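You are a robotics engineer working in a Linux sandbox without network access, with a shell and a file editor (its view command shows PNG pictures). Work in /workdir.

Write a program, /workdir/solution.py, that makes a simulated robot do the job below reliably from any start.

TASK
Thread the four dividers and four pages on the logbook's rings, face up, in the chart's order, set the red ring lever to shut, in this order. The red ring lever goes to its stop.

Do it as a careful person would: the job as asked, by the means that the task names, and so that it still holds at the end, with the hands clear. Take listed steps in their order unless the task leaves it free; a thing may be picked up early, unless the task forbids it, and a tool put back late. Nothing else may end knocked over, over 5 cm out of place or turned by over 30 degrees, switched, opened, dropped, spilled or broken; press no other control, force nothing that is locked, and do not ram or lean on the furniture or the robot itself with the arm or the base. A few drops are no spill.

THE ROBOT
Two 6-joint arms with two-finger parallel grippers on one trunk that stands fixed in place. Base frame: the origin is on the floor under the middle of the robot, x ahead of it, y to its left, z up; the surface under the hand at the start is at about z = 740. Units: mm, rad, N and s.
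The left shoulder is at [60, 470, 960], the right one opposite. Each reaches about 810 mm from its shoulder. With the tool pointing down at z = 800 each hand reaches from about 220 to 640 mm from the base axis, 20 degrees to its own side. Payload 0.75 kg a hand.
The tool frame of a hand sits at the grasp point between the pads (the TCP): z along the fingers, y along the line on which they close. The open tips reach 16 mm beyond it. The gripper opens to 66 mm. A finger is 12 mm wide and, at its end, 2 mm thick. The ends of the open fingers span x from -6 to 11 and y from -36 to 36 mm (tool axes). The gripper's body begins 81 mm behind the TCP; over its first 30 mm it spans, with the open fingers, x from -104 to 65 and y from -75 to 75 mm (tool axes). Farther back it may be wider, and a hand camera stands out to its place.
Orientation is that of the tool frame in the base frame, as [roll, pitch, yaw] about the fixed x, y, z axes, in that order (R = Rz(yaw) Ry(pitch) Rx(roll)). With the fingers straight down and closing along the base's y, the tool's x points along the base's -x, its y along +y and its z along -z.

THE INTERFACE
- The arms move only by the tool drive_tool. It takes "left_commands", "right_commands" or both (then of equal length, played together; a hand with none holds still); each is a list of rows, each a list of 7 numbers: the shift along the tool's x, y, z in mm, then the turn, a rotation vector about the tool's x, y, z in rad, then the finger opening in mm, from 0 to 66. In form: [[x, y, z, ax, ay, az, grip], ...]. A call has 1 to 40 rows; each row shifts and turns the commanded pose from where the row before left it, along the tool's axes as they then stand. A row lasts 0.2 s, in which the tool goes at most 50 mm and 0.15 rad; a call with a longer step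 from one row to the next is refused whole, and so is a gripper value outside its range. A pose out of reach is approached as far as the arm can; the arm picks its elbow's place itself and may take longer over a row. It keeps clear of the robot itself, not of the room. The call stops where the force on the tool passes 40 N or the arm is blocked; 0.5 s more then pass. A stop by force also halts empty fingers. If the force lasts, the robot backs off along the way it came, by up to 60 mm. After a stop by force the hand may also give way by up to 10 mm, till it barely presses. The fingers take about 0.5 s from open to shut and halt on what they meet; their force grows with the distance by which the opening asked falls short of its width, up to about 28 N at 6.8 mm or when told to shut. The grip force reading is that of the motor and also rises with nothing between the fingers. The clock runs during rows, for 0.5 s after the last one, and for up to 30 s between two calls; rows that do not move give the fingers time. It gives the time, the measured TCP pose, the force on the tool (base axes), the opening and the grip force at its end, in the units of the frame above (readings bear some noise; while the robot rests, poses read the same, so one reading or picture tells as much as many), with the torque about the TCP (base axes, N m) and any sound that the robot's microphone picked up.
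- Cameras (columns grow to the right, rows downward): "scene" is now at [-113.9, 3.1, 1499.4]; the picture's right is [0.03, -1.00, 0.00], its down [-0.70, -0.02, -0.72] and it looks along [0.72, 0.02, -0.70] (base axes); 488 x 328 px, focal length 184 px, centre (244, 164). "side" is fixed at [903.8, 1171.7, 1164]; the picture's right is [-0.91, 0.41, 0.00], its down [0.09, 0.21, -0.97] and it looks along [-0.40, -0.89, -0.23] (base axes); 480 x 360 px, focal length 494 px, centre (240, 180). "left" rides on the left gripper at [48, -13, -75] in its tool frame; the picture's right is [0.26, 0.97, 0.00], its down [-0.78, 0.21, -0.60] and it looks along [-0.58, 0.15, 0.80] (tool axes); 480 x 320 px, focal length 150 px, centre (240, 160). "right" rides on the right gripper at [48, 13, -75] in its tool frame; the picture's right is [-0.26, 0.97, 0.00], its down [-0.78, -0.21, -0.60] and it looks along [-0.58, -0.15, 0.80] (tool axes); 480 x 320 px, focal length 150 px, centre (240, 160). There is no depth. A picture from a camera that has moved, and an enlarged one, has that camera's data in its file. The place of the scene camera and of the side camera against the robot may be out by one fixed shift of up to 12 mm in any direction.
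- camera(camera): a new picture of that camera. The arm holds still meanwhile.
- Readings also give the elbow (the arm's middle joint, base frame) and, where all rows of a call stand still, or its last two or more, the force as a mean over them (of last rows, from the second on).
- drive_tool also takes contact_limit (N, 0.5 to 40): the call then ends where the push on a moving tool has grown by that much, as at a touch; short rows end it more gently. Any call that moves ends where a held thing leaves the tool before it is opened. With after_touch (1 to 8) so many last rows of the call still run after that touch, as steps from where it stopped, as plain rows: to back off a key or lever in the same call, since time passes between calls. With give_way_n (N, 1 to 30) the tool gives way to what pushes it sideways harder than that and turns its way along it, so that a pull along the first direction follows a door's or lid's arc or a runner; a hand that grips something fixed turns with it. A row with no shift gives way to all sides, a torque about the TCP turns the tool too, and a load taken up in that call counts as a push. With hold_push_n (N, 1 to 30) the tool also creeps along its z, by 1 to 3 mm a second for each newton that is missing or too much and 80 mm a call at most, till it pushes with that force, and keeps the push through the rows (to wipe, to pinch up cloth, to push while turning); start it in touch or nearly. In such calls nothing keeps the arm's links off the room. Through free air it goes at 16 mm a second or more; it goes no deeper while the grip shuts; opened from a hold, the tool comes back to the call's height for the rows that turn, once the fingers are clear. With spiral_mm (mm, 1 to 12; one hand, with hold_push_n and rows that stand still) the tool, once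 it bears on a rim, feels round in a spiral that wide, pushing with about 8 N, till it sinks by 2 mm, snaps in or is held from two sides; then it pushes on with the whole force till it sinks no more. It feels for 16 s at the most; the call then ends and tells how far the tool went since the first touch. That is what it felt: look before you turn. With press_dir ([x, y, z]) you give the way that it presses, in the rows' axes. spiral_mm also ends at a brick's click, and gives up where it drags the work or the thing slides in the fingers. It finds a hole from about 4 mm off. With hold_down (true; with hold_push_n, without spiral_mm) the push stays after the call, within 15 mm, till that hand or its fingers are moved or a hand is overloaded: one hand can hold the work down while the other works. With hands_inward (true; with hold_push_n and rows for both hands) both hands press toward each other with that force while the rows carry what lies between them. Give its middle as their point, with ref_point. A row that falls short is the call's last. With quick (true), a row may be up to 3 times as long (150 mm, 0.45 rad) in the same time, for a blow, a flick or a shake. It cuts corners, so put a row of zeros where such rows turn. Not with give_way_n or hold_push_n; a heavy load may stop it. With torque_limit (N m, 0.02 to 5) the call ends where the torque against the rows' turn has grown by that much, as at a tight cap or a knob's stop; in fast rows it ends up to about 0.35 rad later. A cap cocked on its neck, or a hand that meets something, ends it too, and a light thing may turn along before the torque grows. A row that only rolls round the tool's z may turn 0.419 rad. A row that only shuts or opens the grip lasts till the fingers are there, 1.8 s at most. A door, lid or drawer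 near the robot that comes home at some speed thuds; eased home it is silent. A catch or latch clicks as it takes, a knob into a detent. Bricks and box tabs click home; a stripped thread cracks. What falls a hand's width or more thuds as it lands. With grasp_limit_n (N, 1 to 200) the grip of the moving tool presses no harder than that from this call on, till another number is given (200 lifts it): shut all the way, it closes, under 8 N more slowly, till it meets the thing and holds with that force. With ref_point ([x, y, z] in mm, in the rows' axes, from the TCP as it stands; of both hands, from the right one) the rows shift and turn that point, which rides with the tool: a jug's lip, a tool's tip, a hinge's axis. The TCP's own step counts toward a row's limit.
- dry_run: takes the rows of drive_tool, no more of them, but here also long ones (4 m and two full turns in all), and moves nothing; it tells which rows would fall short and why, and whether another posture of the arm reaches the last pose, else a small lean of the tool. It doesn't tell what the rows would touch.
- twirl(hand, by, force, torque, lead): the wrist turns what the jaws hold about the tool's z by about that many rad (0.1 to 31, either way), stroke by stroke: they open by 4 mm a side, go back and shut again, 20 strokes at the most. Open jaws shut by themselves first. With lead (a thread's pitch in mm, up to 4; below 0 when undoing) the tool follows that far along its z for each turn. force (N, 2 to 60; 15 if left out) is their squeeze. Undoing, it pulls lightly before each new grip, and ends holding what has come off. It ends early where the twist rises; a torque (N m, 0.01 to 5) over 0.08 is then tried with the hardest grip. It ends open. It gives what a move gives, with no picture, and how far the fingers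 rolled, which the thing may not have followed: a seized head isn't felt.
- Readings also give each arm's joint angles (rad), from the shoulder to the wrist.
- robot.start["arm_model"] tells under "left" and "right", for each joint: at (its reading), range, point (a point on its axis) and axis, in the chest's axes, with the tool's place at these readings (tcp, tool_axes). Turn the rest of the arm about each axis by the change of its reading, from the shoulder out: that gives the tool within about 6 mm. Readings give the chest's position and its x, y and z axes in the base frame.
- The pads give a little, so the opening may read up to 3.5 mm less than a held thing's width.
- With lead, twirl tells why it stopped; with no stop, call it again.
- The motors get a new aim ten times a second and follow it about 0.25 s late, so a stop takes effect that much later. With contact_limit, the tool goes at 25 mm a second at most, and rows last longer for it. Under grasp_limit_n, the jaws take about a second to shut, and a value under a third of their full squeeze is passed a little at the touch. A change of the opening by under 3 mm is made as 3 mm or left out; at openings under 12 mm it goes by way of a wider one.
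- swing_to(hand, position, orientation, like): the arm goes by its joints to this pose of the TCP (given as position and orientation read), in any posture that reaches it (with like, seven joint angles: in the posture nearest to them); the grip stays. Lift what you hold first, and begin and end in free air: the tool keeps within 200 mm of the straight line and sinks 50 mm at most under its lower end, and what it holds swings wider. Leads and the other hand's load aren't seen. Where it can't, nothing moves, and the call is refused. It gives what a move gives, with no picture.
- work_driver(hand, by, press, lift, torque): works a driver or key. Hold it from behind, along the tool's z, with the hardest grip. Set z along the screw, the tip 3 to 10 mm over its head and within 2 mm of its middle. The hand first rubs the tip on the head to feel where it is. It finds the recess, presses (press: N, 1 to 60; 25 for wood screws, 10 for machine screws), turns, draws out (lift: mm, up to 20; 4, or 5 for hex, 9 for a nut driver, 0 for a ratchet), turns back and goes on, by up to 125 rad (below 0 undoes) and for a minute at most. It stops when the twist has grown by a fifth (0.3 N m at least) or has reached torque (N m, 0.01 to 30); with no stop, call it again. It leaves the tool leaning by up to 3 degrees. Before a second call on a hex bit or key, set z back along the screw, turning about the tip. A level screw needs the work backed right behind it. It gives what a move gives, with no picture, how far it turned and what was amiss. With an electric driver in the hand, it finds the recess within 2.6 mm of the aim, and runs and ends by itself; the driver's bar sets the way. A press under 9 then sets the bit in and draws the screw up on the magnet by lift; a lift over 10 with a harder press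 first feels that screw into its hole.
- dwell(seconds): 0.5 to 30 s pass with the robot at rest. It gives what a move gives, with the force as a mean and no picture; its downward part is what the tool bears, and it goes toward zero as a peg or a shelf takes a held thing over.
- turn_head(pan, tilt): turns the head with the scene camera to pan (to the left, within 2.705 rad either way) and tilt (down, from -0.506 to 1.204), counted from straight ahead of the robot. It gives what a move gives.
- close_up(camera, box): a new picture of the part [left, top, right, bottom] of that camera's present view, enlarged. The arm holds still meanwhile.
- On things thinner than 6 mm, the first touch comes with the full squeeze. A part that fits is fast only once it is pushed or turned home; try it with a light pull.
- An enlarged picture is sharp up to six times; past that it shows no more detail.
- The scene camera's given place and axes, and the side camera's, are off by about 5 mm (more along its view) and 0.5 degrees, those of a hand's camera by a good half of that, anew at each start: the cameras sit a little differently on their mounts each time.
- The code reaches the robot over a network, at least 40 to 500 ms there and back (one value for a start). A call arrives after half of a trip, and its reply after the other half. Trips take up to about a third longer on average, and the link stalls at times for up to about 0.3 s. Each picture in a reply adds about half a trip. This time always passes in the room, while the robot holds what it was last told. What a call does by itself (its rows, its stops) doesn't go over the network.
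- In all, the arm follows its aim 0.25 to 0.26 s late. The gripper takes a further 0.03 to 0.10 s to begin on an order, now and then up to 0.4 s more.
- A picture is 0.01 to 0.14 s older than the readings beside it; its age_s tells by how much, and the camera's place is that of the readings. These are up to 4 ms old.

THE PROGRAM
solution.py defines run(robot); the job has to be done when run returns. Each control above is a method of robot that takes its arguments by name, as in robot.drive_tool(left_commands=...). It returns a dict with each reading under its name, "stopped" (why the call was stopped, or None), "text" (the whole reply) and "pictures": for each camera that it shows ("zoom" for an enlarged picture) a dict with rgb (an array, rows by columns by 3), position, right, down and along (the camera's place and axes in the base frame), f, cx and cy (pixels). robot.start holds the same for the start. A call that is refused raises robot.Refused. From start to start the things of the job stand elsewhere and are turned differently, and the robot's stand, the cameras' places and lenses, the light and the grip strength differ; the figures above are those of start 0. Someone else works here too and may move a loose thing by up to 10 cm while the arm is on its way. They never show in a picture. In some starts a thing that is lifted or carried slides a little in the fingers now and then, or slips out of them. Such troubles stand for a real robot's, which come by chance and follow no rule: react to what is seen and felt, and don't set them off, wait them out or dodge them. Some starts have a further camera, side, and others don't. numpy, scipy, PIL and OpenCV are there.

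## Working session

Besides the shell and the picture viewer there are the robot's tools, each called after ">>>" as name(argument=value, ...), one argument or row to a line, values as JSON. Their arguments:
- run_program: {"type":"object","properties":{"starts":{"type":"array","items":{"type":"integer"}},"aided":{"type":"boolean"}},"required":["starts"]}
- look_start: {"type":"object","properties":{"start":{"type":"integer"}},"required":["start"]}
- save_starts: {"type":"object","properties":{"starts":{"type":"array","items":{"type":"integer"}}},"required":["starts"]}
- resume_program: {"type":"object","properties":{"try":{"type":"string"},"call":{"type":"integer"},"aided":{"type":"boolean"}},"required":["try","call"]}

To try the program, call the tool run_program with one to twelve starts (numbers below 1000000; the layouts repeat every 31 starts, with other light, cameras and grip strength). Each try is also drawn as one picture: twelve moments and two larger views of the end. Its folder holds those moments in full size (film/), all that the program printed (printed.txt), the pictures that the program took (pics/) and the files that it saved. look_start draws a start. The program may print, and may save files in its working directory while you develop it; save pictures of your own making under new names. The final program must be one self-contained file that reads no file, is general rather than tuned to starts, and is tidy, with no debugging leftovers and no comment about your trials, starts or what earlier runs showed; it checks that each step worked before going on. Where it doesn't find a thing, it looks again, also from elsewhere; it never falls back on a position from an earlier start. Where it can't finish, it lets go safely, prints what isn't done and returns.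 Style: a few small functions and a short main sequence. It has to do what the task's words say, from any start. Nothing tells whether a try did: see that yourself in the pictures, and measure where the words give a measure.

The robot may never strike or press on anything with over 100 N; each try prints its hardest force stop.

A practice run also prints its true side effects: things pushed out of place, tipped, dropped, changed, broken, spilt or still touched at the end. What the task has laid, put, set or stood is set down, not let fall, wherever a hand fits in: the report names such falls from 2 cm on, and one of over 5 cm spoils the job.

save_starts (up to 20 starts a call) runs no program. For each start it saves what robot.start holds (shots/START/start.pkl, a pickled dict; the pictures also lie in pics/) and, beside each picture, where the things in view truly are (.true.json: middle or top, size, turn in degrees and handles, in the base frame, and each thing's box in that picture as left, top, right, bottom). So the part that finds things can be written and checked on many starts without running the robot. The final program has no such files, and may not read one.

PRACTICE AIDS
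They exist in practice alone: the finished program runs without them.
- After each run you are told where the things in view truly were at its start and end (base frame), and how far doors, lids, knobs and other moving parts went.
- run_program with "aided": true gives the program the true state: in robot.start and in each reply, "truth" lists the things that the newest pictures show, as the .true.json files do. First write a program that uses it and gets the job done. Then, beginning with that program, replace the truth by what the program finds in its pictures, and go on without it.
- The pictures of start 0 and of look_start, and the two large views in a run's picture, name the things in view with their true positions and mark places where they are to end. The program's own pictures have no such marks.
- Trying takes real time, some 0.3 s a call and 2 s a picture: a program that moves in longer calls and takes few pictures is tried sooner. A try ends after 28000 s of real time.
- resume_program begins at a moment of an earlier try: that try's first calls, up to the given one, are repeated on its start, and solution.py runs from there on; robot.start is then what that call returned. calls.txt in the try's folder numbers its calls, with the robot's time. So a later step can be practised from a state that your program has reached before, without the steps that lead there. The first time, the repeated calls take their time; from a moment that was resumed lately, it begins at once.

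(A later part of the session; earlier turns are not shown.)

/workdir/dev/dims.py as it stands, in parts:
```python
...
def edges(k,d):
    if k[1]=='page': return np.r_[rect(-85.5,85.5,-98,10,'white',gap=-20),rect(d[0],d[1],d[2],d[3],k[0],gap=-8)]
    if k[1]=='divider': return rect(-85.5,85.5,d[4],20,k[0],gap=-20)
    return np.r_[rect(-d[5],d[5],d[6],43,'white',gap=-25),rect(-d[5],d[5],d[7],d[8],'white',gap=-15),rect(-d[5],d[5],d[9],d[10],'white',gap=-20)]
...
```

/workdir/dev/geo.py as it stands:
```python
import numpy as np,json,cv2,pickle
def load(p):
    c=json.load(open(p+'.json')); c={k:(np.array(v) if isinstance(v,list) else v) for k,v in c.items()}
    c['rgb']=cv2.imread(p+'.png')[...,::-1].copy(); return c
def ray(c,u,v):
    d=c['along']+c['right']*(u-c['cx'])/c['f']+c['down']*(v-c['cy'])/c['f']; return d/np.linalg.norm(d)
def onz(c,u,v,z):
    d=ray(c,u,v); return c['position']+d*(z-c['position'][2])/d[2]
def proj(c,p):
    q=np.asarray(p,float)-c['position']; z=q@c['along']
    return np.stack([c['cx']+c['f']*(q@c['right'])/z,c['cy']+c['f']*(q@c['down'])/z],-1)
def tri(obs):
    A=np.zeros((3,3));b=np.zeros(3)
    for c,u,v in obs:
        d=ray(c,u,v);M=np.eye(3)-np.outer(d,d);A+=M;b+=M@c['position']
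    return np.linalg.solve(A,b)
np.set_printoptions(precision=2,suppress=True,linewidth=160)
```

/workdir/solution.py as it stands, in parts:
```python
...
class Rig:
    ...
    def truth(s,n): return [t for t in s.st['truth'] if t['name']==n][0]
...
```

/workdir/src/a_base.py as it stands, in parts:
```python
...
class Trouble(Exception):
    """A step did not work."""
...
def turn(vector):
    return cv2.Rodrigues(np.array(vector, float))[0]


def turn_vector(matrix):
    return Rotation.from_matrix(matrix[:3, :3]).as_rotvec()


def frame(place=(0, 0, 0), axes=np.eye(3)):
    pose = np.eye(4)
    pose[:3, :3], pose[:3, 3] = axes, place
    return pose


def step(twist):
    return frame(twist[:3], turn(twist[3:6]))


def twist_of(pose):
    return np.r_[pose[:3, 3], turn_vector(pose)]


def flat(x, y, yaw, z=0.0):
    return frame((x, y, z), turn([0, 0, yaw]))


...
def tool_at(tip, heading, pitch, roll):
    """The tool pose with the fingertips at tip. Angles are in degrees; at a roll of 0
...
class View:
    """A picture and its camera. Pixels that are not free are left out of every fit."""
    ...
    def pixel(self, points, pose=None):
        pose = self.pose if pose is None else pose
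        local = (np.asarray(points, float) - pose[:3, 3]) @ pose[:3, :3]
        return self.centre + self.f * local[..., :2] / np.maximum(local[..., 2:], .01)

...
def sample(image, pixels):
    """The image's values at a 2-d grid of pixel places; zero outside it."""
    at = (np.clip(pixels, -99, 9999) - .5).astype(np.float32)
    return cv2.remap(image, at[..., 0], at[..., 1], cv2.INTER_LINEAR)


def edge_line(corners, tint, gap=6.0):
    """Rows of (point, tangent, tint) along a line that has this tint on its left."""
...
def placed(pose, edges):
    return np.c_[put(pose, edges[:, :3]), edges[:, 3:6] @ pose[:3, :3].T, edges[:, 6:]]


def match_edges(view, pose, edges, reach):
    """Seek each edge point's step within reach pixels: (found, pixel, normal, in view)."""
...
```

```bash
cd /workdir && cat dev/lib0.py dev/lib1.py dev/e2.py dev/dims.py dev/handfit.py
```

```text
import pickle, time
import numpy as np, cv2
from scipy.spatial.transform import Rotation as Rot
from scipy.optimize import least_squares
np.set_printoptions(precision=2,suppress=True,linewidth=160)
def rotv(v): return Rot.from_rotvec(v).as_matrix()
def logr(R): return Rot.from_matrix(R).as_rotvec()
def fk(m,q):
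    R=np.eye(3);t=np.zeros(3);pts=[];axs=[]
    for p,a,q0,qi in zip(m['point'],m['axis'],m['at'],q):
        p=np.array(p);a=np.array(a)
        pts.append(R@p+t+[0,0,960]);axs.append(R@a)
        J=rotv(a*(qi-q0)); t=t+R@(p-J@p); R=R@J
    return R@np.array(m['tcp'])+t+[0,0,960], R@np.array(m['tool_axes']).T, np.array(pts), np.array(axs)
def ik(m,p,R,q):
    q=np.array(q,float);lo,hi=np.array(m['range']).T
    for i in range(60):
        t,Q,pts,ax=fk(m,q)
        e=np.r_[p-t,200*logr(R@Q.T)]
        if np.linalg.norm(e)<.05: break
        J=np.vstack([np.cross(ax,t-pts).T,200*ax.T])
        d=np.linalg.solve(J.T@J+25*np.eye(7),J.T@e)
        q=np.clip(q+d*min(1,.4/np.abs(d).max()),lo,hi)
    return q,np.linalg.norm(e)
def side_R(yaw,pitch,up):
    "tool z heading yaw, pitched down; y points up (up=1) or down (up=-1)"
    yaw,pitch=np.radians([yaw,pitch])
    z=np.array([np.cos(yaw)*np.cos(pitch),np.sin(yaw)*np.cos(pitch),-np.sin(pitch)])
    y=up*np.array([np.cos(yaw)*np.sin(pitch),np.sin(yaw)*np.sin(pitch),np.cos(pitch)])
    return np.column_stack([np.cross(y,z),y,z])
def proj(c,p):
    q=np.asarray(p,float)-c['position']; z=q@c['along']
    return np.stack([c['cx']+c['f']*(q@c['right'])/z,c['cy']+c['f']*(q@c['down'])/z],-1)
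class Rig:
    def __init__(s,robot):
        s.r=robot; s.st=dict(robot.start); s.model=robot.start.get('arm_model'); s.grip={h:min(66,max(0,robot.start[h+'_width'])) for h in('left','right')}; s.log=[]
        s.cams=dict(robot.start['pictures'])
    def call(s,name,**k):
        t=time.time()
        r=getattr(s.r,name)(**k); s.st.update({a:b for a,b in r.items()})
        s.log.append((name,k,r,dict((a,b) for a,b in s.st.items() if a!='pictures'),time.time()-t))
        for a,b in r['pictures'].items(): s.cams[a]=b
        if r['stopped']: print('STOPPED',len(s.log),r['stopped'])
        return r
    def pose(s,h): return np.array(s.st[h+'_position']),Rot.from_euler('xyz',s.st[h+'_orientation']).as_matrix()
    def q(s,h): return np.array(s.st[h+'_joint angles'])
    def rows(s,h,ways,speed=35,turn=.13,grip=None):
        p0,R0=s.pose(h); rows=[]
        if grip is not None: s.grip[h]=grip
        for p,R in ways:
            w=logr(R0.T@R); n=int(max(1,np.ceil(np.linalg.norm(p-p0)/speed),np.ceil(np.linalg.norm(w)/turn)))
            for i in range(n):
                rows.append([*map(float,(R0@rotv(w*i/n)).T@(p-p0)/n),*map(float,w/n),float(s.grip[h])])
            p0,R0=np.array(p,float),R
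        return rows
    def go(s,h,p,R,speed=35,turn=.13,grip=None,it=1,tol=1,**k):
        p=np.array(p,float)
        for i in range(it):
            rows=s.rows(h,[(p,R)],speed,turn,grip)
            for j in range(0,len(rows),40): r=s.call('drive_tool',**{h+'_commands':rows[j:j+40]},**k)
            a,B=s.pose(h); e=a-p; w=np.degrees(logr(B@R.T))
            print(len(s.log),h,'go',p,'err',e,w,'F',s.st[h+'_force'],'w',s.st[h+'_width'],'q',s.q(h))
            if np.linalg.norm(e)<tol and np.linalg.norm(w)<tol: break
        return r
    def jaw(s,h,w,**k):
        s.grip[h]=w; r=s.call('drive_tool',**{h+'_commands':[[0,0,0,0,0,0,w]]*2},**k); print(len(s.log),'jaw',h,w,s.st[h+'_width'],s.st[h+'_gripper_force']); return r
    def swing(s,h,p,R,like=None):
        k={} if like is None else dict(like=[float(a) for a in like])
        r=s.call('swing_to',hand=h,position=[float(a) for a in p],orientation=[float(a) for a in Rot.from_matrix(R).as_euler('xyz')],**k)
        a,B=s.pose(h);print(len(s.log),h,'swing',p,'err',a-p,np.degrees(logr(B@R.T)),'q',s.q(h))
    def shot(s,cam): return s.call('camera',camera=cam)['pictures'][cam]
    def zoom(s,cam,p,k):
        c=s.cams[cam]; u,v=proj(c,p); H,W=c['rgb'].shape[:2]; w,h=W/k/2,H/k/2
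        u=np.clip(u,w,W-w);v=np.clip(v,h,H-h)
        return s.call('close_up',camera=cam,box=[float(u-w),float(v-h),float(u+w),float(v+h)])['pictures']['zoom']
    def truth(s,n): return [t for t in s.st['truth'] if t['name']==n][0]
def run(robot):
    g=Rig(robot)
    try: exp(g)
    finally: pickle.dump(g.log,open('log.pkl','wb'))
def down_R(yaw,lean=0):
    return rotv([0,0,np.radians(yaw)])@rotv([0,np.radians(lean),0])@np.diag([-1.,1,-1])
class Rig2(Rig):
    def __init__(s,robot):
        Rig.__init__(s,robot); s.cmd={h:s.pose(h) for h in('left','right')}
    def through(s,h,ways,speed=35,turn=.13,grip=None,**k):
        p0,R0=s.cmd[h]; rows=[]
        if grip is not None: s.grip[h]=grip
        for p,R in ways:
            p=np.array(p,float)
            w=logr(R0.T@R); n=int(max(1,np.ceil(np.linalg.norm(p-p0)/speed),np.ceil(np.linalg.norm(w)/turn)))
            for i in range(n):
                rows.append([*map(float,(R0@rotv(w*i/n)).T@(p-p0)/n),*map(float,w/n),float(s.grip[h])])
            p0,R0=p,R
        for j in range(0,len(rows),40):
            r=s.call('drive_tool',**{h+'_commands':rows[j:j+40]},**k)
            if r['stopped']: break
        s.cmd[h]=(p0,R0) if not r['stopped'] else s.pose(h)
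        a,B=s.pose(h)
        qc=ik(s.model[h],p0,R0,s.q(h))[0]; qm=ik(s.model[h],a,B,s.q(h))[0]
        print(len(s.log),h,'to',p0,'err',a-p0,np.degrees(logr(B@R0.T)),'dq',np.delete(qm-qc,2)*1000,'F',s.st[h+'_force'],'w',s.st[h+'_width'],'q',np.delete(qm,2))
        return r
    def solve(s,h,p,R):
        best=None
        for q3 in(0,1.5,-1.5):
            q,e=ik(s.model[h],np.array(p,float),R,[.4,.3,0,1.8,q3,1.,-q3])
            if e<1 and q[5]>0: return q
        raise ValueError('no ik')
    def jmove(s,h,p,R,**k):
        q0=ik(s.model[h],*s.cmd[h],s.q(h))[0];q1=s.solve(h,p,R)
        for n in range(1,80):
            ways=[fk(s.model[h],q0+(q1-q0)*i/n)[:2] for i in range(n+1)]
            if all(np.linalg.norm(a[0]-b[0])<44 and np.linalg.norm(logr(a[1].T@b[1]))<.14 for a,b in zip(ways,ways[1:])): break
        return s.through(h,ways[1:-1]+[(p,R)]*2,speed=49,turn=.149,**k)
def run(robot):
    g=Rig2(robot)
    try: exp(g)
    finally: pickle.dump(g.log,open('log.pkl','wb'))
def exp(g):
    b=np.array(g.truth('logbook binder')['centre'])
    g.call('turn_head',pan=0,tilt=0.87); g.shot('scene')
    rng=np.random.default_rng(0)
    park={'left':([330,470,1050],down_R(0)),'right':([330,-470,1050],down_R(0))}
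    for h in park: g.jmove(h,*park[h])
    g.shot('scene')
    for n in('shut down page','start up page'):
        c=np.array(g.truth(n)['centre']); g.zoom('scene',c+[85,67*np.sign(c[1]),10],3.3)
    g.zoom('scene',b+[0,60,0],4.5); g.zoom('scene',[780,30,870],3)
    for h,s,n in(('right',1,'shut down page'),('left',-1,'start up page')):
        c=np.array(g.truth(n)['centre'])
        poses=[(c+[40,-s*60,170],down_R(0,10)),(c+[40,-s*60,170],down_R(s*60,10)),(c+[60,-s*60,140],down_R(-s*30,20)),
               (c+[-70,-s*150,110],side_R(s*75,45,s)),(c+[-70,-s*50,100],side_R(s*75,38,s)),(c+[-70,-s*50,100],side_R(s*85,38,s)),(c+[-70,-s*50,100],side_R(s*75,38,s)),(c+[-70,-s*50,100],side_R(s*65,38,s)),(c+[-70,-s*50,100],side_R(s*75,38,s)),
               (c+[100,-s*50,120],side_R(s*75,38,s)),(c+[100,-s*50,120],side_R(s*45,38,s)),
               (b+[-40,50-s*110,130],side_R(s*80,40,s)),(b+[0,50-s*30,150],down_R(s*60,0)),(b+[0,50-s*30,150],down_R(0,10)),(b+[20,35,90],down_R(0,10))]
        for p,R in poses:
            try: g.jmove(h,p,R)
            except ValueError: print('skip',p); continue
            g.shot(h)
        for dx in(-40,40): g.zoom(h,b+[dx,40,0],3)
        g.jmove(h,b+[0,20,120],down_R(0,0))
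        for w in(66,40,20,0):
            g.jaw(h,w); g.shot(h)
        g.call('close_up',camera=h,box=[180,90,300,170])
        g.jaw(h,66)
        g.jmove(h,*park[h])
import sys,pickle; sys.path.insert(0,'dev')
from vis0 import *
from mont import mont
np.set_printoptions(precision=2,suppress=True,linewidth=170)
COL={'shut down page':'blue','cameras page':'green','batteries page':'yellow','start up page':'red'}
def poses(truth):
    P={}
    for t in truth:
        n=t['name']
        if n in COL: c=t['own_corners'][0]; P[COL[n],'page']=[c[0]+85.5,c[1]-10,761.6,0]
        elif 'divider' in n:
            a=np.radians(t['yaw']+90); P[n.split()[0],'divider']=[*(np.array(t['centre'][:2])+44*np.array([-np.sin(a),np.cos(a)])),787,a]
        elif 'binder' in n:
            a=np.radians(t['yaw']+90); P['','binder']=[*(np.array(t['centre'][:2])+32*np.array([-np.sin(a),np.cos(a)])),742.6,a]
    return P
def edges(k,d):
    if k[1]=='page': return np.r_[rect(-85.5,85.5,-98,10,'white',gap=-20),rect(d[0],d[1],d[2],d[3],k[0],gap=-8)]
    if k[1]=='divider': return rect(-85.5,85.5,d[4],20,k[0],gap=-20)
    return np.r_[rect(-d[5],d[5],d[6],43,'white',gap=-25),rect(-d[5],d[5],d[7],d[8],'white',gap=-15),rect(-d[5],d[5],d[9],d[10],'white',gap=-20)]
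d0=[48,81,-94,-10,-98,92,-107,49,93,99,249]
if __name__=='__main__':
  for run in('005_start0','005_start1','005_start3'):
    log=pickle.load(open(f'runs/{run}/log.pkl','rb'))
    V=[View(log[i][2]['pictures']['zoom']) for i in(5,6,7)]; P=poses(log[7][3]['truth']); K=list(P)
    def model(x):
        E=np.concatenate([moved(flat(*P[k])@flat(*x[17+3*i:19+3*i],0,x[19+3*i]),edges(k,x[6:17])) for i,k in enumerate(K)])
        return [(v,v.T@step(x),E) for v in V]
    x,info=fit(model,np.r_[np.zeros(6),d0,np.zeros(27)],[8]*3+[.01]*3+[3]*11+[1,1,.02]*9,(8,5,3,2,2))
    print(x[:3],np.degrees(x[3:6]),x[6:17],x[17:].reshape(-1,3).T,info['inl'],info['seen'],info['rms'],sep='\n')
    if run=='005_start0':
        M=model(x); ims=[show(*m) for m in M]
        i=K.index(('','binder'));F=flat(*P[K[i]])@flat(*x[17+3*i:19+3*i],0,x[19+3*i])
        ims.append(ortho(*M[2][:2],F,-120,110,-120,260,.4)[...,::-1].astype(np.uint8))
        mont(ims,'/tmp/a.png',2,.9)
import sys,pickle; sys.path.insert(0,'dev')
from vis0 import *
from dims import poses,edges
from lib0 import fk,ik
from mont import mont
D=[44,79.5,-94,-11,-98,92,-107.3,49,92.4,99,247]
def mask_fingers(v):
    dark=(v.soft.max(2)<75).astype(np.uint8)
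    dark=cv2.morphologyEx(dark,cv2.MORPH_OPEN,np.ones((7,7),np.uint8))
    v.free=1-cv2.dilate(dark,np.ones((9,9),np.uint8)).astype(np.float32)
def coarse(v,E,pivot,span=.18,n=13):
    g=np.linspace(-span,span,n); W=np.stack(np.meshgrid(g,g,g),-1).reshape(-1,3); W=W[np.linalg.norm(W,axis=1)<=span*1.1]
    R=rotv(W); Rc=R@v.T[:3,:3]; pc=pivot+R@(v.T[:3,3]-pivot)
    def px(P):
        Q=(P[None]-pc[:,None])@Rc; return v.c+v.f*Q[...,:2]/np.maximum(Q[...,2:],1)
    U=px(E[:,:3]);t=px(E[:,:3]+E[:,3:6])-U;L=np.linalg.norm(t,axis=-1,keepdims=True)+1e-9;n=t[...,::-1]*[-1,1]/L
    a,b=U-3*n,U+3*n
    s=np.clip(((v.at(v.soft,a)-v.at(v.soft,b))*E[:,6:]).sum(-1),-40,40)*v.at(v.free,a)*v.at(v.free,b)*np.minimum(L[...,0],1)
    k=np.argsort(-s.sum(1))[:3]; return [frame(pc[i],Rc[i]) for i in k]
if __name__=='__main__':
  out={}
  for run in sys.argv[1:]:
    log=pickle.load(open(f'runs/{run}/log.pkl','rb')); M=log[0][3]['arm_model']
    P=poses(log[7][3]['truth']); E=np.concatenate([moved(flat(*P[k]),edges(k,D)) for k in P]); ims=[];rows=[]
    for i,l in enumerate(log):
        if l[0]!='camera' or l[1]['camera']=='scene': continue
        h=l[1]['camera'];v=View(l[2]['pictures'][h]);mask_fingers(v);st=l[3]
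        T=frame(st[h+'_position'],Rot.from_euler('xyz',st[h+'_orientation']).as_matrix())
        best=None
        for T0 in coarse(v,E[::2],put(T,[0,0,-200])):
            x,info=fit(lambda x:[(v,T0@step(x),E)],np.zeros(6),[15]*3+[.1]*3,(10,8,5,3,2,2))
            if best is None or info['inl']>best[1]['inl']: best=(T0@step(x),info)
        Tc,info=best; Tt=Tc@inv(v.T)@T
        q=ik(M[h],T[:3,3],T[:3,:3],st[h+'_joint angles'])[0]; q2=ik(M[h],Tt[:3,3],Tt[:3,:3],q)[0]
        print(i+1,h[0],np.delete(q,2),'dq',np.degrees(np.delete(q2-q,2)).round(1),(Tt-T)[:3,3].round(1),info['inl'],info['seen'],info['sd'][:3].round(1))
        rows.append((h,T,q,v.T,Tc,info)); ims.append(show(v,Tc,E,1))
    out[run]=(M,rows); mont(ims[:16],f'/tmp/{run}.png',4)
  pickle.dump(out,open('/tmp/hf.pkl','wb'))
```

View /workdir/start0/pics/000_scene.png

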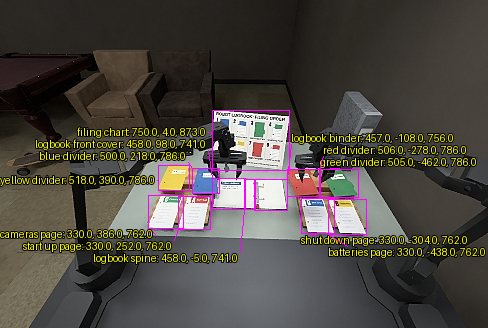

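```bash
cd /workdir && ls runs/005_start1/pics | head -60 && cat dev/mont.py dev/ov.py && python3 dev/mont.py /tmp/a.png 2 1.3 $(ls runs/005_start1/pics/*zoom*.png | head -6) && cat shots/1/*scene*.true.json | head -c 5000
```

```text
000_left.json
000_left.png
000_right.json
000_right.png
000_scene.json
000_scene.png
000_side.json
000_side.png
002_scene.json
002_scene.png
006_scene.json
006_scene.png
007_zoom.json
007_zoom.png
008_zoom.json
008_zoom.png
009_zoom.json
009_zoom.png
010_zoom.json
010_zoom.png
012_right.json
012_right.png
015_right.json
015_right.png
017_right.json
017_right.png
020_right.json
020_right.png
022_right.json
022_right.png
024_right.json
024_right.png
026_right.json
026_right.png
029_right.json
029_right.png
031_right.json
031_right.png
033_right.json
033_right.png
036_right.json
036_right.png
038_right.json
038_right.png
041_right.json
041_right.png
042_zoom.json
042_zoom.png
043_zoom.json
043_zoom.png
046_right.json
046_right.png
049_right.json
049_right.png
051_right.json
051_right.png
053_right.json
053_right.png
054_zoom.json
054_zoom.png
import sys,cv2,numpy as np
def mont(ims,out,cols=3,scale=1.0,labels=None):
    h=max(i.shape[0] for i in ims); w=max(i.shape[1] for i in ims)
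    ims=[np.pad(i,((0,h-i.shape[0]),(0,w-i.shape[1]),(0,0))) for i in ims]
    ims=[cv2.resize(i,None,fx=scale,fy=scale,interpolation=cv2.INTER_CUBIC if scale>1 else cv2.INTER_AREA) for i in ims]
    if labels:
        for i,l in zip(ims,labels): cv2.putText(i,l,(3,14),0,0.5,(255,0,255),1)
    while len(ims)%cols: ims.append(ims[0]*0)
    cv2.imwrite(out,np.vstack([np.hstack(ims[i:i+cols]) for i in range(0,len(ims),cols)]))
if __name__=='__main__':
    fs=sys.argv[4:]
    mont([cv2.imread(f) for f in fs],sys.argv[1],int(sys.argv[2]),float(sys.argv[3]),[f.split('/')[-1][:-4] for f in fs])
import sys; sys.path.insert(0,'dev')
from geo import *
from mont import mont
def outlines(truth):
    L=[]
    for t in truth:
        if 'own_corners' in t: L.append(np.array(t['own_corners']))
        elif 'divider' in t['name'] or 'binder' in t['name']:
            a=np.radians(t['yaw']);ex=np.array([np.cos(a),np.sin(a),0]);ey=np.array([-ex[1],ex[0],0]);c=np.array(t['centre'])
            if 'binder' in t['name']: c[2]=742.5
            L.append(np.array([c+ex*t['size'][0]/2*i+ey*t['size'][1]/2*j for i,j in((1,1),(1,-1),(-1,-1),(-1,1))]))
    return L
def draw(c,L,k=2,gam=.6):
    im=cv2.resize((255*(c['rgb'][...,::-1]/255.)**gam).astype(np.uint8),None,fx=k,fy=k,interpolation=cv2.INTER_CUBIC)
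    for P in L:
        if ((P-c['position'])@c['along']).min()<5: continue
        cv2.polylines(im,[np.round(proj(c,P)*k*16-8).astype(np.int32)],True,(255,0,255),1,cv2.LINE_AA,4)
    return im
if __name__=='__main__':
    log=pickle.load(open(sys.argv[1]+'/log.pkl','rb'))
    ims=[];lab=[]
    for i in map(int,sys.argv[4:]):
        l=log[i-1]; c=list(l[2]['pictures'].values())[0]; ims.append(draw(c,outlines(l[3]['truth']),float(sys.argv[3])));lab.append(str(i))
    mont(ims,'/tmp/a.png',int(sys.argv[2]),1,lab)cat: 'shots/1/*scene*.true.json': No such file or directory
```

View /tmp/a.png

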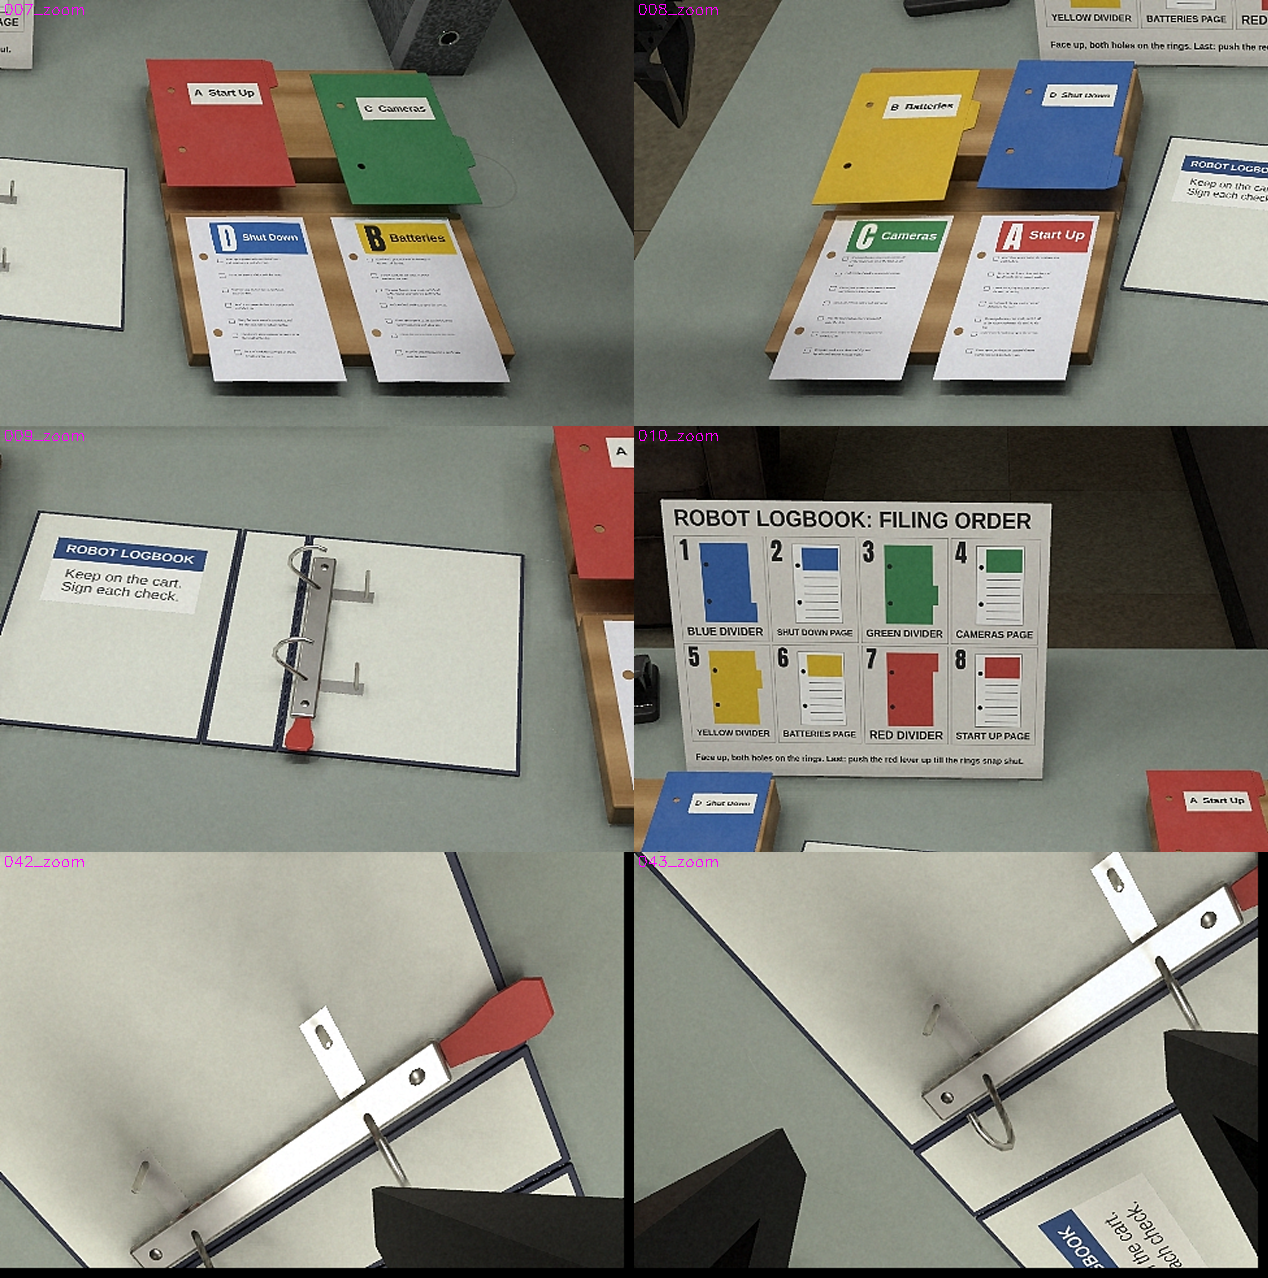

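```bash
cd /workdir && cat dev/fing.py && python3 - <<'E'
import pickle
s=pickle.load(open('shots/1/start.pkl','rb'))
print({k:v for k,v in s.items() if k not in('pictures','text','arm_model')})
print(s['arm_model']['right'])
log=pickle.load(open('runs/005_start1/log.pkl','rb'))
for t in log[7][3]['truth']: print(t)
print(log[3][2]['text'])
print([k for k in log[3][2]]); print([k for k in log[4][2]])
E
```

```text
import sys,pickle,glob
exec(open('src/a_base.py').read())
np.set_printoptions(precision=2,suppress=True,linewidth=170)
sys.path.insert(0,'dev'); from mont import mont
def show(v,T,E,k=2,gam=.7):
    im=cv2.resize((255*(v.rgb[...,::-1]/255.)**gam).astype(np.uint8),None,fx=k,fy=k,interpolation=cv2.INTER_CUBIC)
    im[cv2.resize(v.free,im.shape[1::-1])<.5,0]=120
    g,U,n,seen=match_edges(v,T,E,2)
    for u,a,w in zip(v.pixel(E[:,:3],T),g,U):
        if abs(u).max()<2000: cv2.circle(im,tuple(int(t) for t in np.round(u*k*16-8)),18,(0,255,0) if a and np.linalg.norm(u-w)<1.2 else (255,0,255),-1,cv2.LINE_AA,4)
    return im
def fingers(w,d):
    out=[]
    for s in(1,-1):
        y=w/2
        a=[(d[0],s*(y+d[1]),-19),(7.8,s*(y+d[2]),16)]; b=[(7.8,s*y,16),(-1.8,s*y,16),(d[3],s*(y+5),-34)]
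        out+=[edge_line(a[::s],'dark',1.75),edge_line(b[::s],'dark',1.63)]
    return np.concatenate(out)
if __name__=='__main__':
    V=[]
    for s in range(31):
        st=pickle.load(open(f'shots/{s}/start.pkl','rb'))
        for h in('left','right'):
            v=View(st['pictures'][h]);T=frame(st[h+'_position'],Rotation.from_euler('xyz',st[h+'_orientation']).as_matrix());V.append((v,inv(T)@v.pose,st[h+'_width']))
    print(np.mean([c for v,c,w in V[::2]],0).round(4).tolist(),np.std([c for v,c,w in V[::2]],0)[:,3])
    d=np.array([15.2,15,1.2,-11.5])
    for it in range(3):
        F=[Fit(lambda x:[(v,frame(x)@C,fingers(w,d))],np.zeros(3),[3]*3) for v,C,w in V]
        best=[]
        for k,dd in((1,1),(1,.3),(2,.4),(3,1),(3,.3)):
            sc=[]
            for e in(-dd,0,dd):
                d2=d.copy();d2[k]+=e
                sc.append(np.mean([Fit(lambda x:[(v,frame(x)@C,E)],f.x,[3]*3,(4,2)).share for (v,C,w),f in zip(V,F) for E in [fingers(w,d2)]]))
            d[k]+=dd*(np.argmax(sc)-1)
        print(d,max(sc))
    X=np.array([f.x for f in F]);print(X[::2].mean(0),X[1::2].mean(0),X.std(0),X[:4],X[7],np.array([f.share for f in F]))
    mont([show(v,frame(f.x)@C,fingers(w,d))[200:540,130:830] for (v,C,w),f in zip(V[:6],F)],'/tmp/a.png',2)
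{'stopped': None, 'time': 0.0, 'left_position': [270.6, 104.5, 1061.0], 'left_orientation': [3.131, -0.007, 3.14], 'left_force': [0.0, 0.1, 0.2], 'left_ft_torque': [0.0, -0.02, 0.01], 'left_width': 66.1, 'left_gripper_force': 0.1, 'left_joint angles': [1.047, 0.225, 0.0, 1.276, 0.002, 1.655, 1.045], 'left_elbow': [122.1, 361.8, 1238.9], 'right_position': [381.4, -170.6, 983.3], 'right_orientation': [-3.136, -0.009, -3.14], 'right_force': [0.4, -0.2, -0.2], 'right_ft_torque': [0.05, 0.0, 0.01], 'right_width': 66.1, 'right_gripper_force': 0.1, 'right_joint angles': [0.749, 0.298, 0.0, 1.428, 0.003, 1.428, 0.745], 'right_elbow': [166.0, -371.0, 1229.0], 'chest position': [0.1, 0.2, 959.9], 'chest axes': [[1.0, -0.0002, 0.0], [0.0002, 1.0, 0.0], [0.0, 0.0, 1.0]], 'head pan, tilt': [0.014, 0.946]}
{'at': [0.74875, 0.29828, 0.0, 1.4275, 0.00314, 1.42698, 0.7456], 'range': [[-3.05433, 3.05433], [-1.81514, 1.22173], [0.0, 0.0], [0.03491, 3.10669], [-3.05433, 3.05433], [-1.8326, 2.19911], [-3.05433, 3.05433]], 'point': [[60.0, -470.0, -48.1], [60.0, -470.0, 0.0], [60.0, -470.0, 0.0], [166.3, -371.2, 269.2], [311.0, -236.7, 238.4], [383.4, -169.5, 222.9], [382.3, -170.0, 118.2]], 'axis': [[0.0, 0.0, 1.0], [-0.6807, 0.7325, 0.0], [0.0, 0.0, 0.0], [-0.6807, 0.7325, 0.0], [0.7238, 0.6726, -0.1543], [-0.6804, 0.7329, 0.003], [-0.0103, -0.0054, -0.9999]], 'slides': [False, False, False, False, False, False, False], 'tcp': [381.4, -170.5, 23.2], 'tool_axes': [[-1.0, -0.0019, 0.0095], [-0.0019, 1.0, -0.0054], [-0.0095, -0.0054, -0.9999]]}
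{'name': 'blue divider', 'centre': [564.0, 289.0, 786.0], 'size': [128.0, 171.0, 2.0], 'yaw': -91.0, 'tilt': 0, 'foot_top_z': [785.0, 787.0]}
{'name': 'shut down page', 'centre': [380.0, -254.0, 762.0], 'corners': [[465.0, -312.0, 762.0], [465.0, -204.0, 762.0], [294.0, -204.0, 761.0], [294.0, -312.0, 762.0]], 'top_z': 763.0, 'own_corners': [[294.0, -204.0, 761.0], [294.0, -312.0, 762.0], [465.0, -312.0, 762.0], [465.0, -204.0, 762.0]], 'lies_open': 1.0}
{'name': 'green divider', 'centre': [547.0, -414.0, 786.0], 'size': [128.0, 171.0, 2.0], 'yaw': -90.0, 'tilt': 0, 'foot_top_z': [785.0, 787.0]}
{'name': 'cameras page', 'centre': [380.0, 436.0, 762.0], 'corners': [[466.0, 378.0, 762.0], [466.0, 486.0, 762.0], [295.0, 486.0, 761.0], [295.0, 378.0, 761.0]], 'top_z': 763.0, 'own_corners': [[295.0, 486.0, 761.0], [295.0, 378.0, 761.0], [466.0, 378.0, 762.0], [466.0, 486.0, 762.0]], 'lies_open': 1.0}
{'name': 'yellow divider', 'centre': [547.0, 438.0, 786.0], 'size': [128.0, 171.0, 2.0], 'yaw': -87.0, 'tilt': 0, 'foot_top_z': [785.0, 787.0]}
{'name': 'batteries page', 'centre': [380.0, -388.0, 762.0], 'corners': [[465.0, -446.0, 762.0], [465.0, -338.0, 762.0], [294.0, -338.0, 761.0], [294.0, -446.0, 761.0]], 'top_z': 763.0, 'own_corners': [[294.0, -338.0, 761.0], [294.0, -446.0, 761.0], [465.0, -446.0, 762.0], [465.0, -338.0, 762.0]], 'lies_open': 1.0}
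{'name': 'red divider', 'centre': [568.0, -250.0, 786.0], 'size': [128.0, 171.0, 2.0], 'yaw': -90.0, 'tilt': 0, 'foot_top_z': [785.0, 787.0]}
{'name': 'start up page', 'centre': [380.0, 302.0, 762.0], 'corners': [[466.0, 244.0, 762.0], [466.0, 352.0, 762.0], [295.0, 352.0, 761.0], [295.0, 244.0, 761.0]], 'top_z': 763.0, 'own_corners': [[295.0, 352.0, 761.0], [295.0, 244.0, 761.0], [466.0, 244.0, 762.0], [466.0, 352.0, 762.0]], 'lies_open': 1.0}
{'name': 'logbook binder', 'centre': [458.0, -73.0, 756.0], 'size': [156.0, 190.0, 32.0], 'yaw': -97.0, 'tilt': 0, 'foot_top_z': [740.0, 772.0]}
{'name': 'red ring lever', 'centre': [380.0, 1.0, 751.0], 'handles': [[370.0, 2.0, 754.0]], 'moves': 'turns', 'axis': [-0.12, -0.99, 0.0], 'pivot': [395.0, -1.0, 746.0], 'now': 45.0, 'shut_open': [0.0, 45.0]}
time: 7.2
left_position: [333.2, 470.0, 1042.9]
left_orientation: [-3.126, -0.018, -3.138]
left_force: [4.4, -0.3, 1.8]
left_ft_torque: [0.04, 0.14, 0.02]
left_width: 66.1
left_gripper_force: 0.1
left_joint angles: [-0.01, -0.269, 0.0, 1.915, 0.016, 1.515, -0.009]
left_elbow: [37.9, 469.9, 1264.9]
right_position: [335.1, -468.5, 1047.0]
right_orientation: [3.131, -0.003, -3.14]
right_force: [4.7, 0.9, 1.5]
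right_ft_torque: [-0.03, -0.15, -0.04]
right_width: 66.1
right_gripper_force: 0.1
right_joint angles: [-0.002, -0.274, 0.0, 1.904, 0.01, 1.515, -0.005]
right_elbow: [36.1, -469.9, 1265.0]
right joints allow a turn about the tool's z of: [2.967, -2.967]
chest position: [0.1, 0.2, 959.9]
chest axes: [[1.0, 0.0, 0.0], [0.0, 1.0, 0.0], [0.0, 0.0, 1.0]]
head pan, tilt: [-0.002, 0.867]
['stopped', 'text', 'time', 'left_position', 'left_orientation', 'left_force', 'left_ft_torque', 'left_width', 'left_gripper_force', 'left_joint angles', 'left_elbow', 'right_position', 'right_orientation', 'right_force', 'right_ft_torque', 'right_width', 'right_gripper_force', 'right_joint angles', 'right_elbow', "right joints allow a turn about the tool's z of", 'chest position', 'chest axes', 'head pan, tilt', 'truth', 'pictures']
['stopped', 'text', 'taken', 'truth', 'pictures']
```

```bash
cd /workdir && cat > src/b_arm.py <<'E'

# ---------------------------------------------------------------- the arms

def finger_outline(opening):
    lines = []
    for s in (1, -1):
        y = opening / 2
        back = [(14.85, s * (y + 17.6), -19), (7.8, s * (y + 2.1), 16)]
        pad = [(7.8, s * y, 16), (-1.95, s * y, 16), (-20.4, s * (y + 5.1), -34)]
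        lines += [edge_line(line[::s], "dark", 1.7) for line in (back, pad)]
    return np.concatenate(lines)


class Arm:
    """One arm. Its readings are off by some degrees, so it is steered through a model of
    those errors that is fitted anew whenever its camera has found where the hand truly is."""

    JOINTS = [0, 1, 3, 4, 5, 6]
    # joint offsets, joint sag per N m, shift and turn of the base, shift and turn of the tool
    SPREAD = np.repeat([.05, .01, 5, .005, 2.5, .005], [6, 6, 3, 3, 3, 3])

    def __init__(self, robot, side):
        self.robot, self.side, self.sign = robot, side, 1 if side == "left" else -1
        start, model = robot.start, robot.start["arm_model"][side]
        chest = frame(start["chest position"])
        self.points = put(chest, model["point"])[self.JOINTS]
        self.axes = np.array(model["axis"])[self.JOINTS]
        self.axes /= norm(self.axes, axis=1, keepdims=True)
        self.zero = np.array(model["at"])[self.JOINTS]
        self.limits = np.array(model["range"])[self.JOINTS].T + [[.03], [-.03]]
        axes = Rotation.from_matrix(np.array(model["tool_axes"]).T).as_matrix()
        self.home = chest @ frame(model["tcp"], axes)
        self.errors, self.fixes = np.zeros(len(self.SPREAD)), []
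        self.slack = np.array([[8, 20, 8, 18, 8, 8], [8, 10, 8, 0, 8, 8]]) / 1e3
        self.opening = 66.0
        self.note(start)
        self.aim = self.reading
        view = View(start["pictures"][side])
        mount, fingers = inv(self.reading) @ view.pose, finger_outline(self.width)
        fit = Fit(lambda x: [(view, frame(x) @ mount, fingers)], [0] * 3, [3] * 3, (14, 10, 7, 4, 2, 2))
        self.mount = frame(fit.x) @ mount

    def note(self, reply):
        value = {key[len(self.side) + 1:]: reply[key] for key in reply if key.startswith(self.side)}
        self.reading = frame(value["position"], Rotation.from_euler("xyz", value["orientation"]).as_matrix())
        self.q = self.solve(self.reading, np.array(value["joint angles"])[self.JOINTS], true=False)[0]
        self.width, self.force = value["width"], np.array(value["force"])

    def chain(self, q):
        """The tool's pose as it would be read, and each joint's point and axis."""
        pose, points, axes = np.eye(4), [], []
        for point, axis, angle in zip(self.points, self.axes, q - self.zero):
            points.append(pose[:3, :3] @ point + pose[:3, 3])
            axes.append(pose[:3, :3] @ axis)
            bend = turn(axis * angle)
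            pose = pose @ frame(point - bend @ point, bend)
        return pose @ self.home, np.array(points), np.array(axes)

    def loads(self, q):
        """Roughly the torque of the arm's weight on each joint, in N m."""
        pose, points, axes = self.chain(q)
        weights = ((points[2], 8, 2), (points[4], 7, 3), (put(pose, (-10, 0, -110)), 10, 6))
        torque = np.zeros(6)
        for centre, weight, count in weights:
            lever = (centre - points) / 1e3
            torque[:count] += (weight * (axes[:, 1] * lever[:, 0] - axes[:, 0] * lever[:, 1]))[:count]
        return torque

    def true_at(self, q, errors=None, loads=None):
        errors = self.errors if errors is None else errors
        loads = self.loads(q) if loads is None else loads
        return step(errors[12:18]) @ self.chain(q + errors[:6] + errors[6:12] * loads)[0] @ step(errors[18:])

    @property
    def pose(self):
        return self.true_at(self.q)

    def learn(self, pose):
        """Take in that the tool is truly at this pose now. The newest fix counts most."""
        self.fixes = [fix for fix in self.fixes if norm(fix[0] - self.q) > .1][-14:]
        self.fixes.append((self.q, self.loads(self.q), inv(pose)))

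        def misfit(x):
            off = np.array([twist_of(back @ self.true_at(q, x * self.SPREAD, loads))
                            for q, loads, back in self.fixes]) / np.repeat([1.0, .005], 3)
            off[-1] *= 5
            return np.r_[off.ravel(), x]

        self.errors = least_squares(misfit, self.errors / self.SPREAD, max_nfev=4).x * self.SPREAD

    def solve(self, goal, q, true=True):
        """Joint readings near q that bring the tool to the goal, and by how much they miss it."""
        for _ in range(40):
            pose, points, axes = self.chain(q)
            pose = self.true_at(q) if true else pose
            miss = np.r_[goal[:3, 3] - pose[:3, 3], 200 * turn_vector(goal[:3, :3] @ pose[:3, :3].T)]
            if norm(miss) < .02:
                break
            slopes = np.r_[np.cross(axes, pose[:3, 3] - points).T, 200 * axes.T]
            change = np.linalg.solve(slopes.T @ slopes + 25 * np.eye(6), slopes.T @ miss)
            q = np.clip(q + change * min(1, .4 / abs(change).max()), *self.limits)
        return q, norm(miss)

    def posture(self, goal):
        """Joint readings for the goal with the wrist bent the way it is at the start, or None."""
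        for roll in (0, 1.5, -1.5):
            q, miss = self.solve(goal, np.array([.4, .3, 1.8, roll, 1, -roll]))
            if miss < .5 and q[4] > .15 and q[2] > .45:
                return q
        return None

    def rows(self, postures):
        aims = [self.aim] + [self.chain(q)[0] for q in postures]
        self.aim = aims[-1]
        return [[*twist_of(inv(a) @ b).tolist(), float(self.opening)] for a, b in zip(aims, aims[1:])]

    def play(self, postures, **options):
        rows = self.rows(postures)
        for first in range(0, len(rows), 40):
            reply = self.robot.drive_tool(**{self.side + "_commands": rows[first:first + 40]}, **options)
            self.note(reply)
            if reply["stopped"]:
                self.aim = self.reading
                raise Trouble(f"the {self.side} arm was stopped: {reply['stopped']}")

    def aimed(self):
        return self.solve(self.aim, self.q, true=False)[0]

    def swing(self, goal):
        """Go to the goal by the joints."""
        first, last = self.aimed(), self.posture(goal)
        if last is None:
            raise Trouble(f"a pose is out of the {self.side} arm's reach")
        way = [self.chain(q)[0] for q in np.linspace(first, last, 9)]
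        steps = np.array([twist_of(inv(a) @ b) for a, b in zip(way, way[1:])])
        count = 8 * max(norm(steps[:, :3], axis=1).max() / 42, norm(steps[:, 3:], axis=1).max() / .13)
        self.play(np.linspace(first, last, int(count) + 2)[1:])

    def go(self, *goals, pace=30, **options):
        """Go straight through the goals, by pace mm a row."""
        postures = [self.aimed()]
        for goal in goals:
            pose = self.true_at(postures[-1])
            twist = twist_of(inv(pose) @ goal)
            count = int(max(norm(twist[:3]) / pace, norm(twist[3:]) / min(.12, pace / 200))) + 1
            for share in np.linspace(0, 1, count + 1)[1:]:
                q, miss = self.solve(pose @ step(twist * share), postures[-1])
                if miss > 1:
                    raise Trouble(f"a way is out of the {self.side} arm's reach")
                postures.append(q)
        self.play(postures[1:], **options)

    def settle(self, goal, within=.7, tries=4):
        """Bring the tool the last millimetres to the goal: aim each joint past its place
        by the slack that friction leaves it, then back."""
        for _ in range(tries):
            target = self.solve(goal, self.q)[0]
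            need = target - self.q
            off = twist_of(inv(goal) @ self.pose)
            if max(norm(off[:3]), 80 * norm(off[3:])) < within:
                return
            way = np.sign(need) * (abs(need) > .0007)
            index = (way > 0).astype(int), np.arange(6)
            self.play([target + way * self.slack[index]] * 3 + [target + (self.slack[1] - self.slack[0]) / 2])
            self.slack[index] = np.clip(self.slack[index] + way * (target - self.q), -.015, .03)

    def jaws(self, opening, **options):
        self.opening = opening
        self.play([self.aimed()] * 2, **options)
E
cat > src/c_see.py <<'E'

# ---------------------------------------------------------------- seeing

def hand_view(arm, box=None):
    """A picture from the hand's camera, with the black fingers left out."""
    if box is None:
        view = View(arm.robot.camera(camera=arm.side)["pictures"][arm.side])
    else:
        view = View(arm.robot.close_up(camera=arm.side, box=box)["pictures"]["zoom"])
    view.pose = arm.pose @ arm.mount
    dark = cv2.morphologyEx((view.rgb.max(2) < 75).astype(np.uint8), cv2.MORPH_OPEN, np.ones((7, 7)))
    view.free = 1 - cv2.dilate(dark, np.ones((9, 9))).astype(np.float32)
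    return view


def likely_poses(view, edges, pivot, span):
    """The three camera poses, of many turned about the pivot, at which the edges show best."""
    turns = np.stack(np.meshgrid(*[np.linspace(-span, span, 13)] * 3), -1).reshape(-1, 3)
    turns = Rotation.from_rotvec(turns[norm(turns, axis=1) < 1.1 * span]).as_matrix()
    axes, places = turns @ view.pose[:3, :3], pivot + turns @ (view.pose[:3, 3] - pivot)
    at, ahead = (view.pixel((points - places[:, None]) @ axes, np.eye(4))
                 for points in (edges[:, :3], edges[:, :3] + edges[:, 3:6]))
    length = norm(ahead - at, axis=2, keepdims=True) + 1e-9
    across = 3 * (ahead - at)[..., ::-1] * [-1, 1] / length
    drop = ((sample(view.rgb, at - across) - sample(view.rgb, at + across)) * edges[:, 6:]).sum(2)
    weight = sample(view.free, at - across) * sample(view.free, at + across) * np.minimum(length[..., 0], 1)
    return [frame(places[k], axes[k]) for k in np.argsort(-(np.clip(drop, -40, 40) * weight).sum(1))[:3]]


def fix_hand(arm, edges):
    """Find where the hand truly is from these edges of things whose places are known."""
    view = hand_view(arm)
    guesses = likely_poses(view, edges[::2], put(arm.pose, (0, 0, -200)), .07 if arm.fixes else .18)
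    fits = [(Fit(lambda x: [(view, guess @ step(x), edges)], [0] * 6, [15] * 3 + [.1] * 3,
                 (10, 8, 5, 3, 2, 2)), guess) for guess in guesses]
    fit, guess = max(fits, key=lambda pair: pair[0].hit.sum())
    pose = guess @ step(fit.x) @ inv(arm.mount)
    debug("fix", arm.side, twist_of(inv(arm.pose) @ pose) * [1, 1, 1, 57, 57, 57], fit.hit.sum(), fit.seen.sum(), show=[(view, guess @ step(fit.x), edges)])
    if fit.share > .5 and fit.hit.sum() > 60:
        arm.learn(pose)
        return True
    return False
E
cat > dev/harness.py <<'E'

# ---- dev harness
import pickle, time, os, traceback
np.set_printoptions(precision=1, suppress=True, linewidth=200)
LOG = []
PAGE_NAMES = {'shut down page': 'blue', 'cameras page': 'green', 'batteries page': 'yellow', 'start up page': 'red'}
def draw_fit(v, T, E, k=2, gam=.7):
    im = cv2.resize((255*(v.rgb[..., ::-1]/255.)**gam).astype(np.uint8), None, fx=k, fy=k, interpolation=cv2.INTER_CUBIC)
    im[cv2.resize(v.free, im.shape[1::-1]) < .5, 0] = 120
    g, U, n, seen = match_edges(v, T, E, 2)
    for u, a, w in zip(v.pixel(E[:, :3], T), g, U):
        if abs(u).max() < 2000: cv2.circle(im, tuple(int(t) for t in np.round(u*k*16-8)), 18, (0, 255, 0) if a and np.linalg.norm(u-w) < 1.2 else (255, 0, 255), -1, cv2.LINE_AA, 4)
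    return im
def debug(*a, show=None):
    print(len(LOG), *a)
    for i, part in enumerate(show or []):
        cv2.imwrite(f'fit{len(LOG):03d}_{a[0]}_{i}.jpg', draw_fit(*part))
class Spy:
    def __init__(s, robot):
        s._r = robot; s.start = robot.start; s.Refused = robot.Refused; s.truth = {t['name']: t for t in robot.start.get('truth', [])}
    def __getattr__(s, name):
        def f(**k):
            r = getattr(s._r, name)(**k); LOG.append((name, k, r))
            s.truth.update({t['name']: t for t in r.get('truth', [])})
            if r['stopped']: print(len(LOG), 'STOPPED', r['stopped'])
            for line in r['text'].split('\n'):
                if 'sound' in line or 'heard' in line: print(len(LOG), line)
            return r
        return f
def true_places(truth):
    P = {}
    for n, t in truth.items():
        if n in PAGE_NAMES:
            c = np.array(t['own_corners']); d = c[3]+c[2]-c[0]-c[1]; a = np.arctan2(d[1], d[0])
            P['page', PAGE_NAMES[n]] = flat(*c.mean(0)[:2], a, LEVEL['page']) @ frame((0, 44, 0))
        elif 'divider' in n:
            P['divider', n.split()[0]] = flat(*t['centre'][:2], np.radians(t['yaw']+90), LEVEL['divider']) @ frame((0, 44, 0))
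        elif 'binder' in n:
            P[BINDER] = flat(*t['centre'][:2], np.radians(t['yaw']+90), LEVEL['binder']) @ frame((0, 32, 0))
    return P
def dzoom(robot, cam, p, k):
    v = View(robot.camera(camera=cam)['pictures'][cam]) if cam != 'side' else View(robot.start['pictures']['side'])
    h = v.size/k/2; u = np.clip(v.pixel(p), h, v.size-h)
    return View(robot.close_up(camera=cam, box=[*map(float, u-h), *map(float, u+h)])['pictures']['zoom'])
def run(robot):
    robot = Spy(robot)
    try: exp(robot)
    except Exception: traceback.print_exc(file=__import__('sys').stdout)
    finally: pickle.dump((robot.start, LOG), open('log.pkl', 'wb'))
E
cat > dev/e3.py <<'E'
def exp(robot):
    L, R = Arm(robot, 'left'), Arm(robot, 'right')
    robot.turn_head(pan=0, tilt=.87)
    for a in (L, R): a.swing(tool_at((330, a.sign*470, 1030), 0, 90, -90))
    robot.camera(camera='scene')
    P = true_places(robot.truth)
    E = lambda: np.concatenate([placed(P[k], OUTLINE[k]) for k in P])
    def report(n): debug(n, {k: v for k, v in robot.truth[n].items() if k in ('centre', 'own_corners', 'yaw', 'tilt', 'foot_top_z')}, 'tip', put(R.pose, TIP), 'w', R.width, R.force)
    def pics(n):
        p = np.array(robot.truth[n]['centre']); robot.camera(camera='scene'); p = np.array(robot.truth[n]['centre'])
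        dzoom(robot, 'scene', p, 5); dzoom(robot, 'side', p, 4); robot.camera(camera='left'); robot.camera(camera='right'); report(n)
    def settle(a, g):
        debug('before', twist_of(inv(g) @ a.pose)*[1,1,1,57,57,57])
        for i in range(3):
            a.settle(g, .3, 1); debug('settle', twist_of(inv(g) @ a.pose)*[1,1,1,57,57,57], (a.q - a.solve(g, a.q)[0])*1e3)
        debug(a.slack*1e3)
    th, n = THING
    S = P[th]; B = P[BINDER]
    L.swing(B @ tool_at((0, 120, 200), -70, 55, -90)); fix_hand(L, E())
    R.swing(S @ tool_at((-40, -120, 170), 65, 55, 0)); fix_hand(R, E())
    G = S @ tool_at((-73, -85, -1), 65, 38, 0)
    R.opening = 24
    R.go(frame((-25, -15, 60)) @ G); fix_hand(R, E())
    pre = frame((-25, -12, 0)) @ G @ frame((0, -3, 0))
    R.go(pre); settle(R, pre); fix_hand(R, E())
    R.go(G @ frame((0, -3, 0)), pace=8); settle(R, G); pics(n)
    R.jaws(0); pics(n)
    R.go(frame((0, 0, 40)) @ G, pace=8); pics(n)
    R.go(frame((0, 0, 200)) @ G, pace=15); pics(n)
    for pitch in (38, 25, 12, 0):
        R.go(B @ tool_at((-73, -85, 170), 65, pitch, 0), pace=20); pics(n)
    for roll in (-20, 20):
        R.go(B @ tool_at((-73, -85, 170), 65, 15, roll), pace=20); pics(n)
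E
cat > dev/mk.sh <<'E'
#!/bin/sh
# mk.sh experiment.py [extra line]
cd /workdir; cat src/[a-y]*.py dev/harness.py $1 > solution.py; echo "$2" >> solution.py; python3 -m py_compile solution.py
E
chmod +x dev/mk.sh; dev/mk.sh dev/e3.py "THING=(('page','blue'),'shut down page')"
python3 - <<'E'
exec(open('/workdir/solution.py').read())
print(tool_at((330,0,1030),0,90,-90)); print(tool_at((0,0,0),90,30,0))
E
```

```text
[[  -1.    0.    0.  333.]
 [   0.    1.    0.   -0.]
 [  -0.    0.   -1. 1046.]
 [   0.    0.    0.    1.]]
[[ -1.    0.    0.    3. ]
 [  0.    0.5   0.9 -13.9]
 [  0.    0.9  -0.5   8. ]
 [  0.    0.    0.    1. ]]
```

```bash
cd /workdir && sed -i 's/(0, 120, 200), -70, 55, -90/(-40, 200, 230), -80, 65, -90/' dev/e3.py && dev/mk.sh dev/e3.py "THING=(('page','blue'),'shut down page')"
```

```text
(no output)
```

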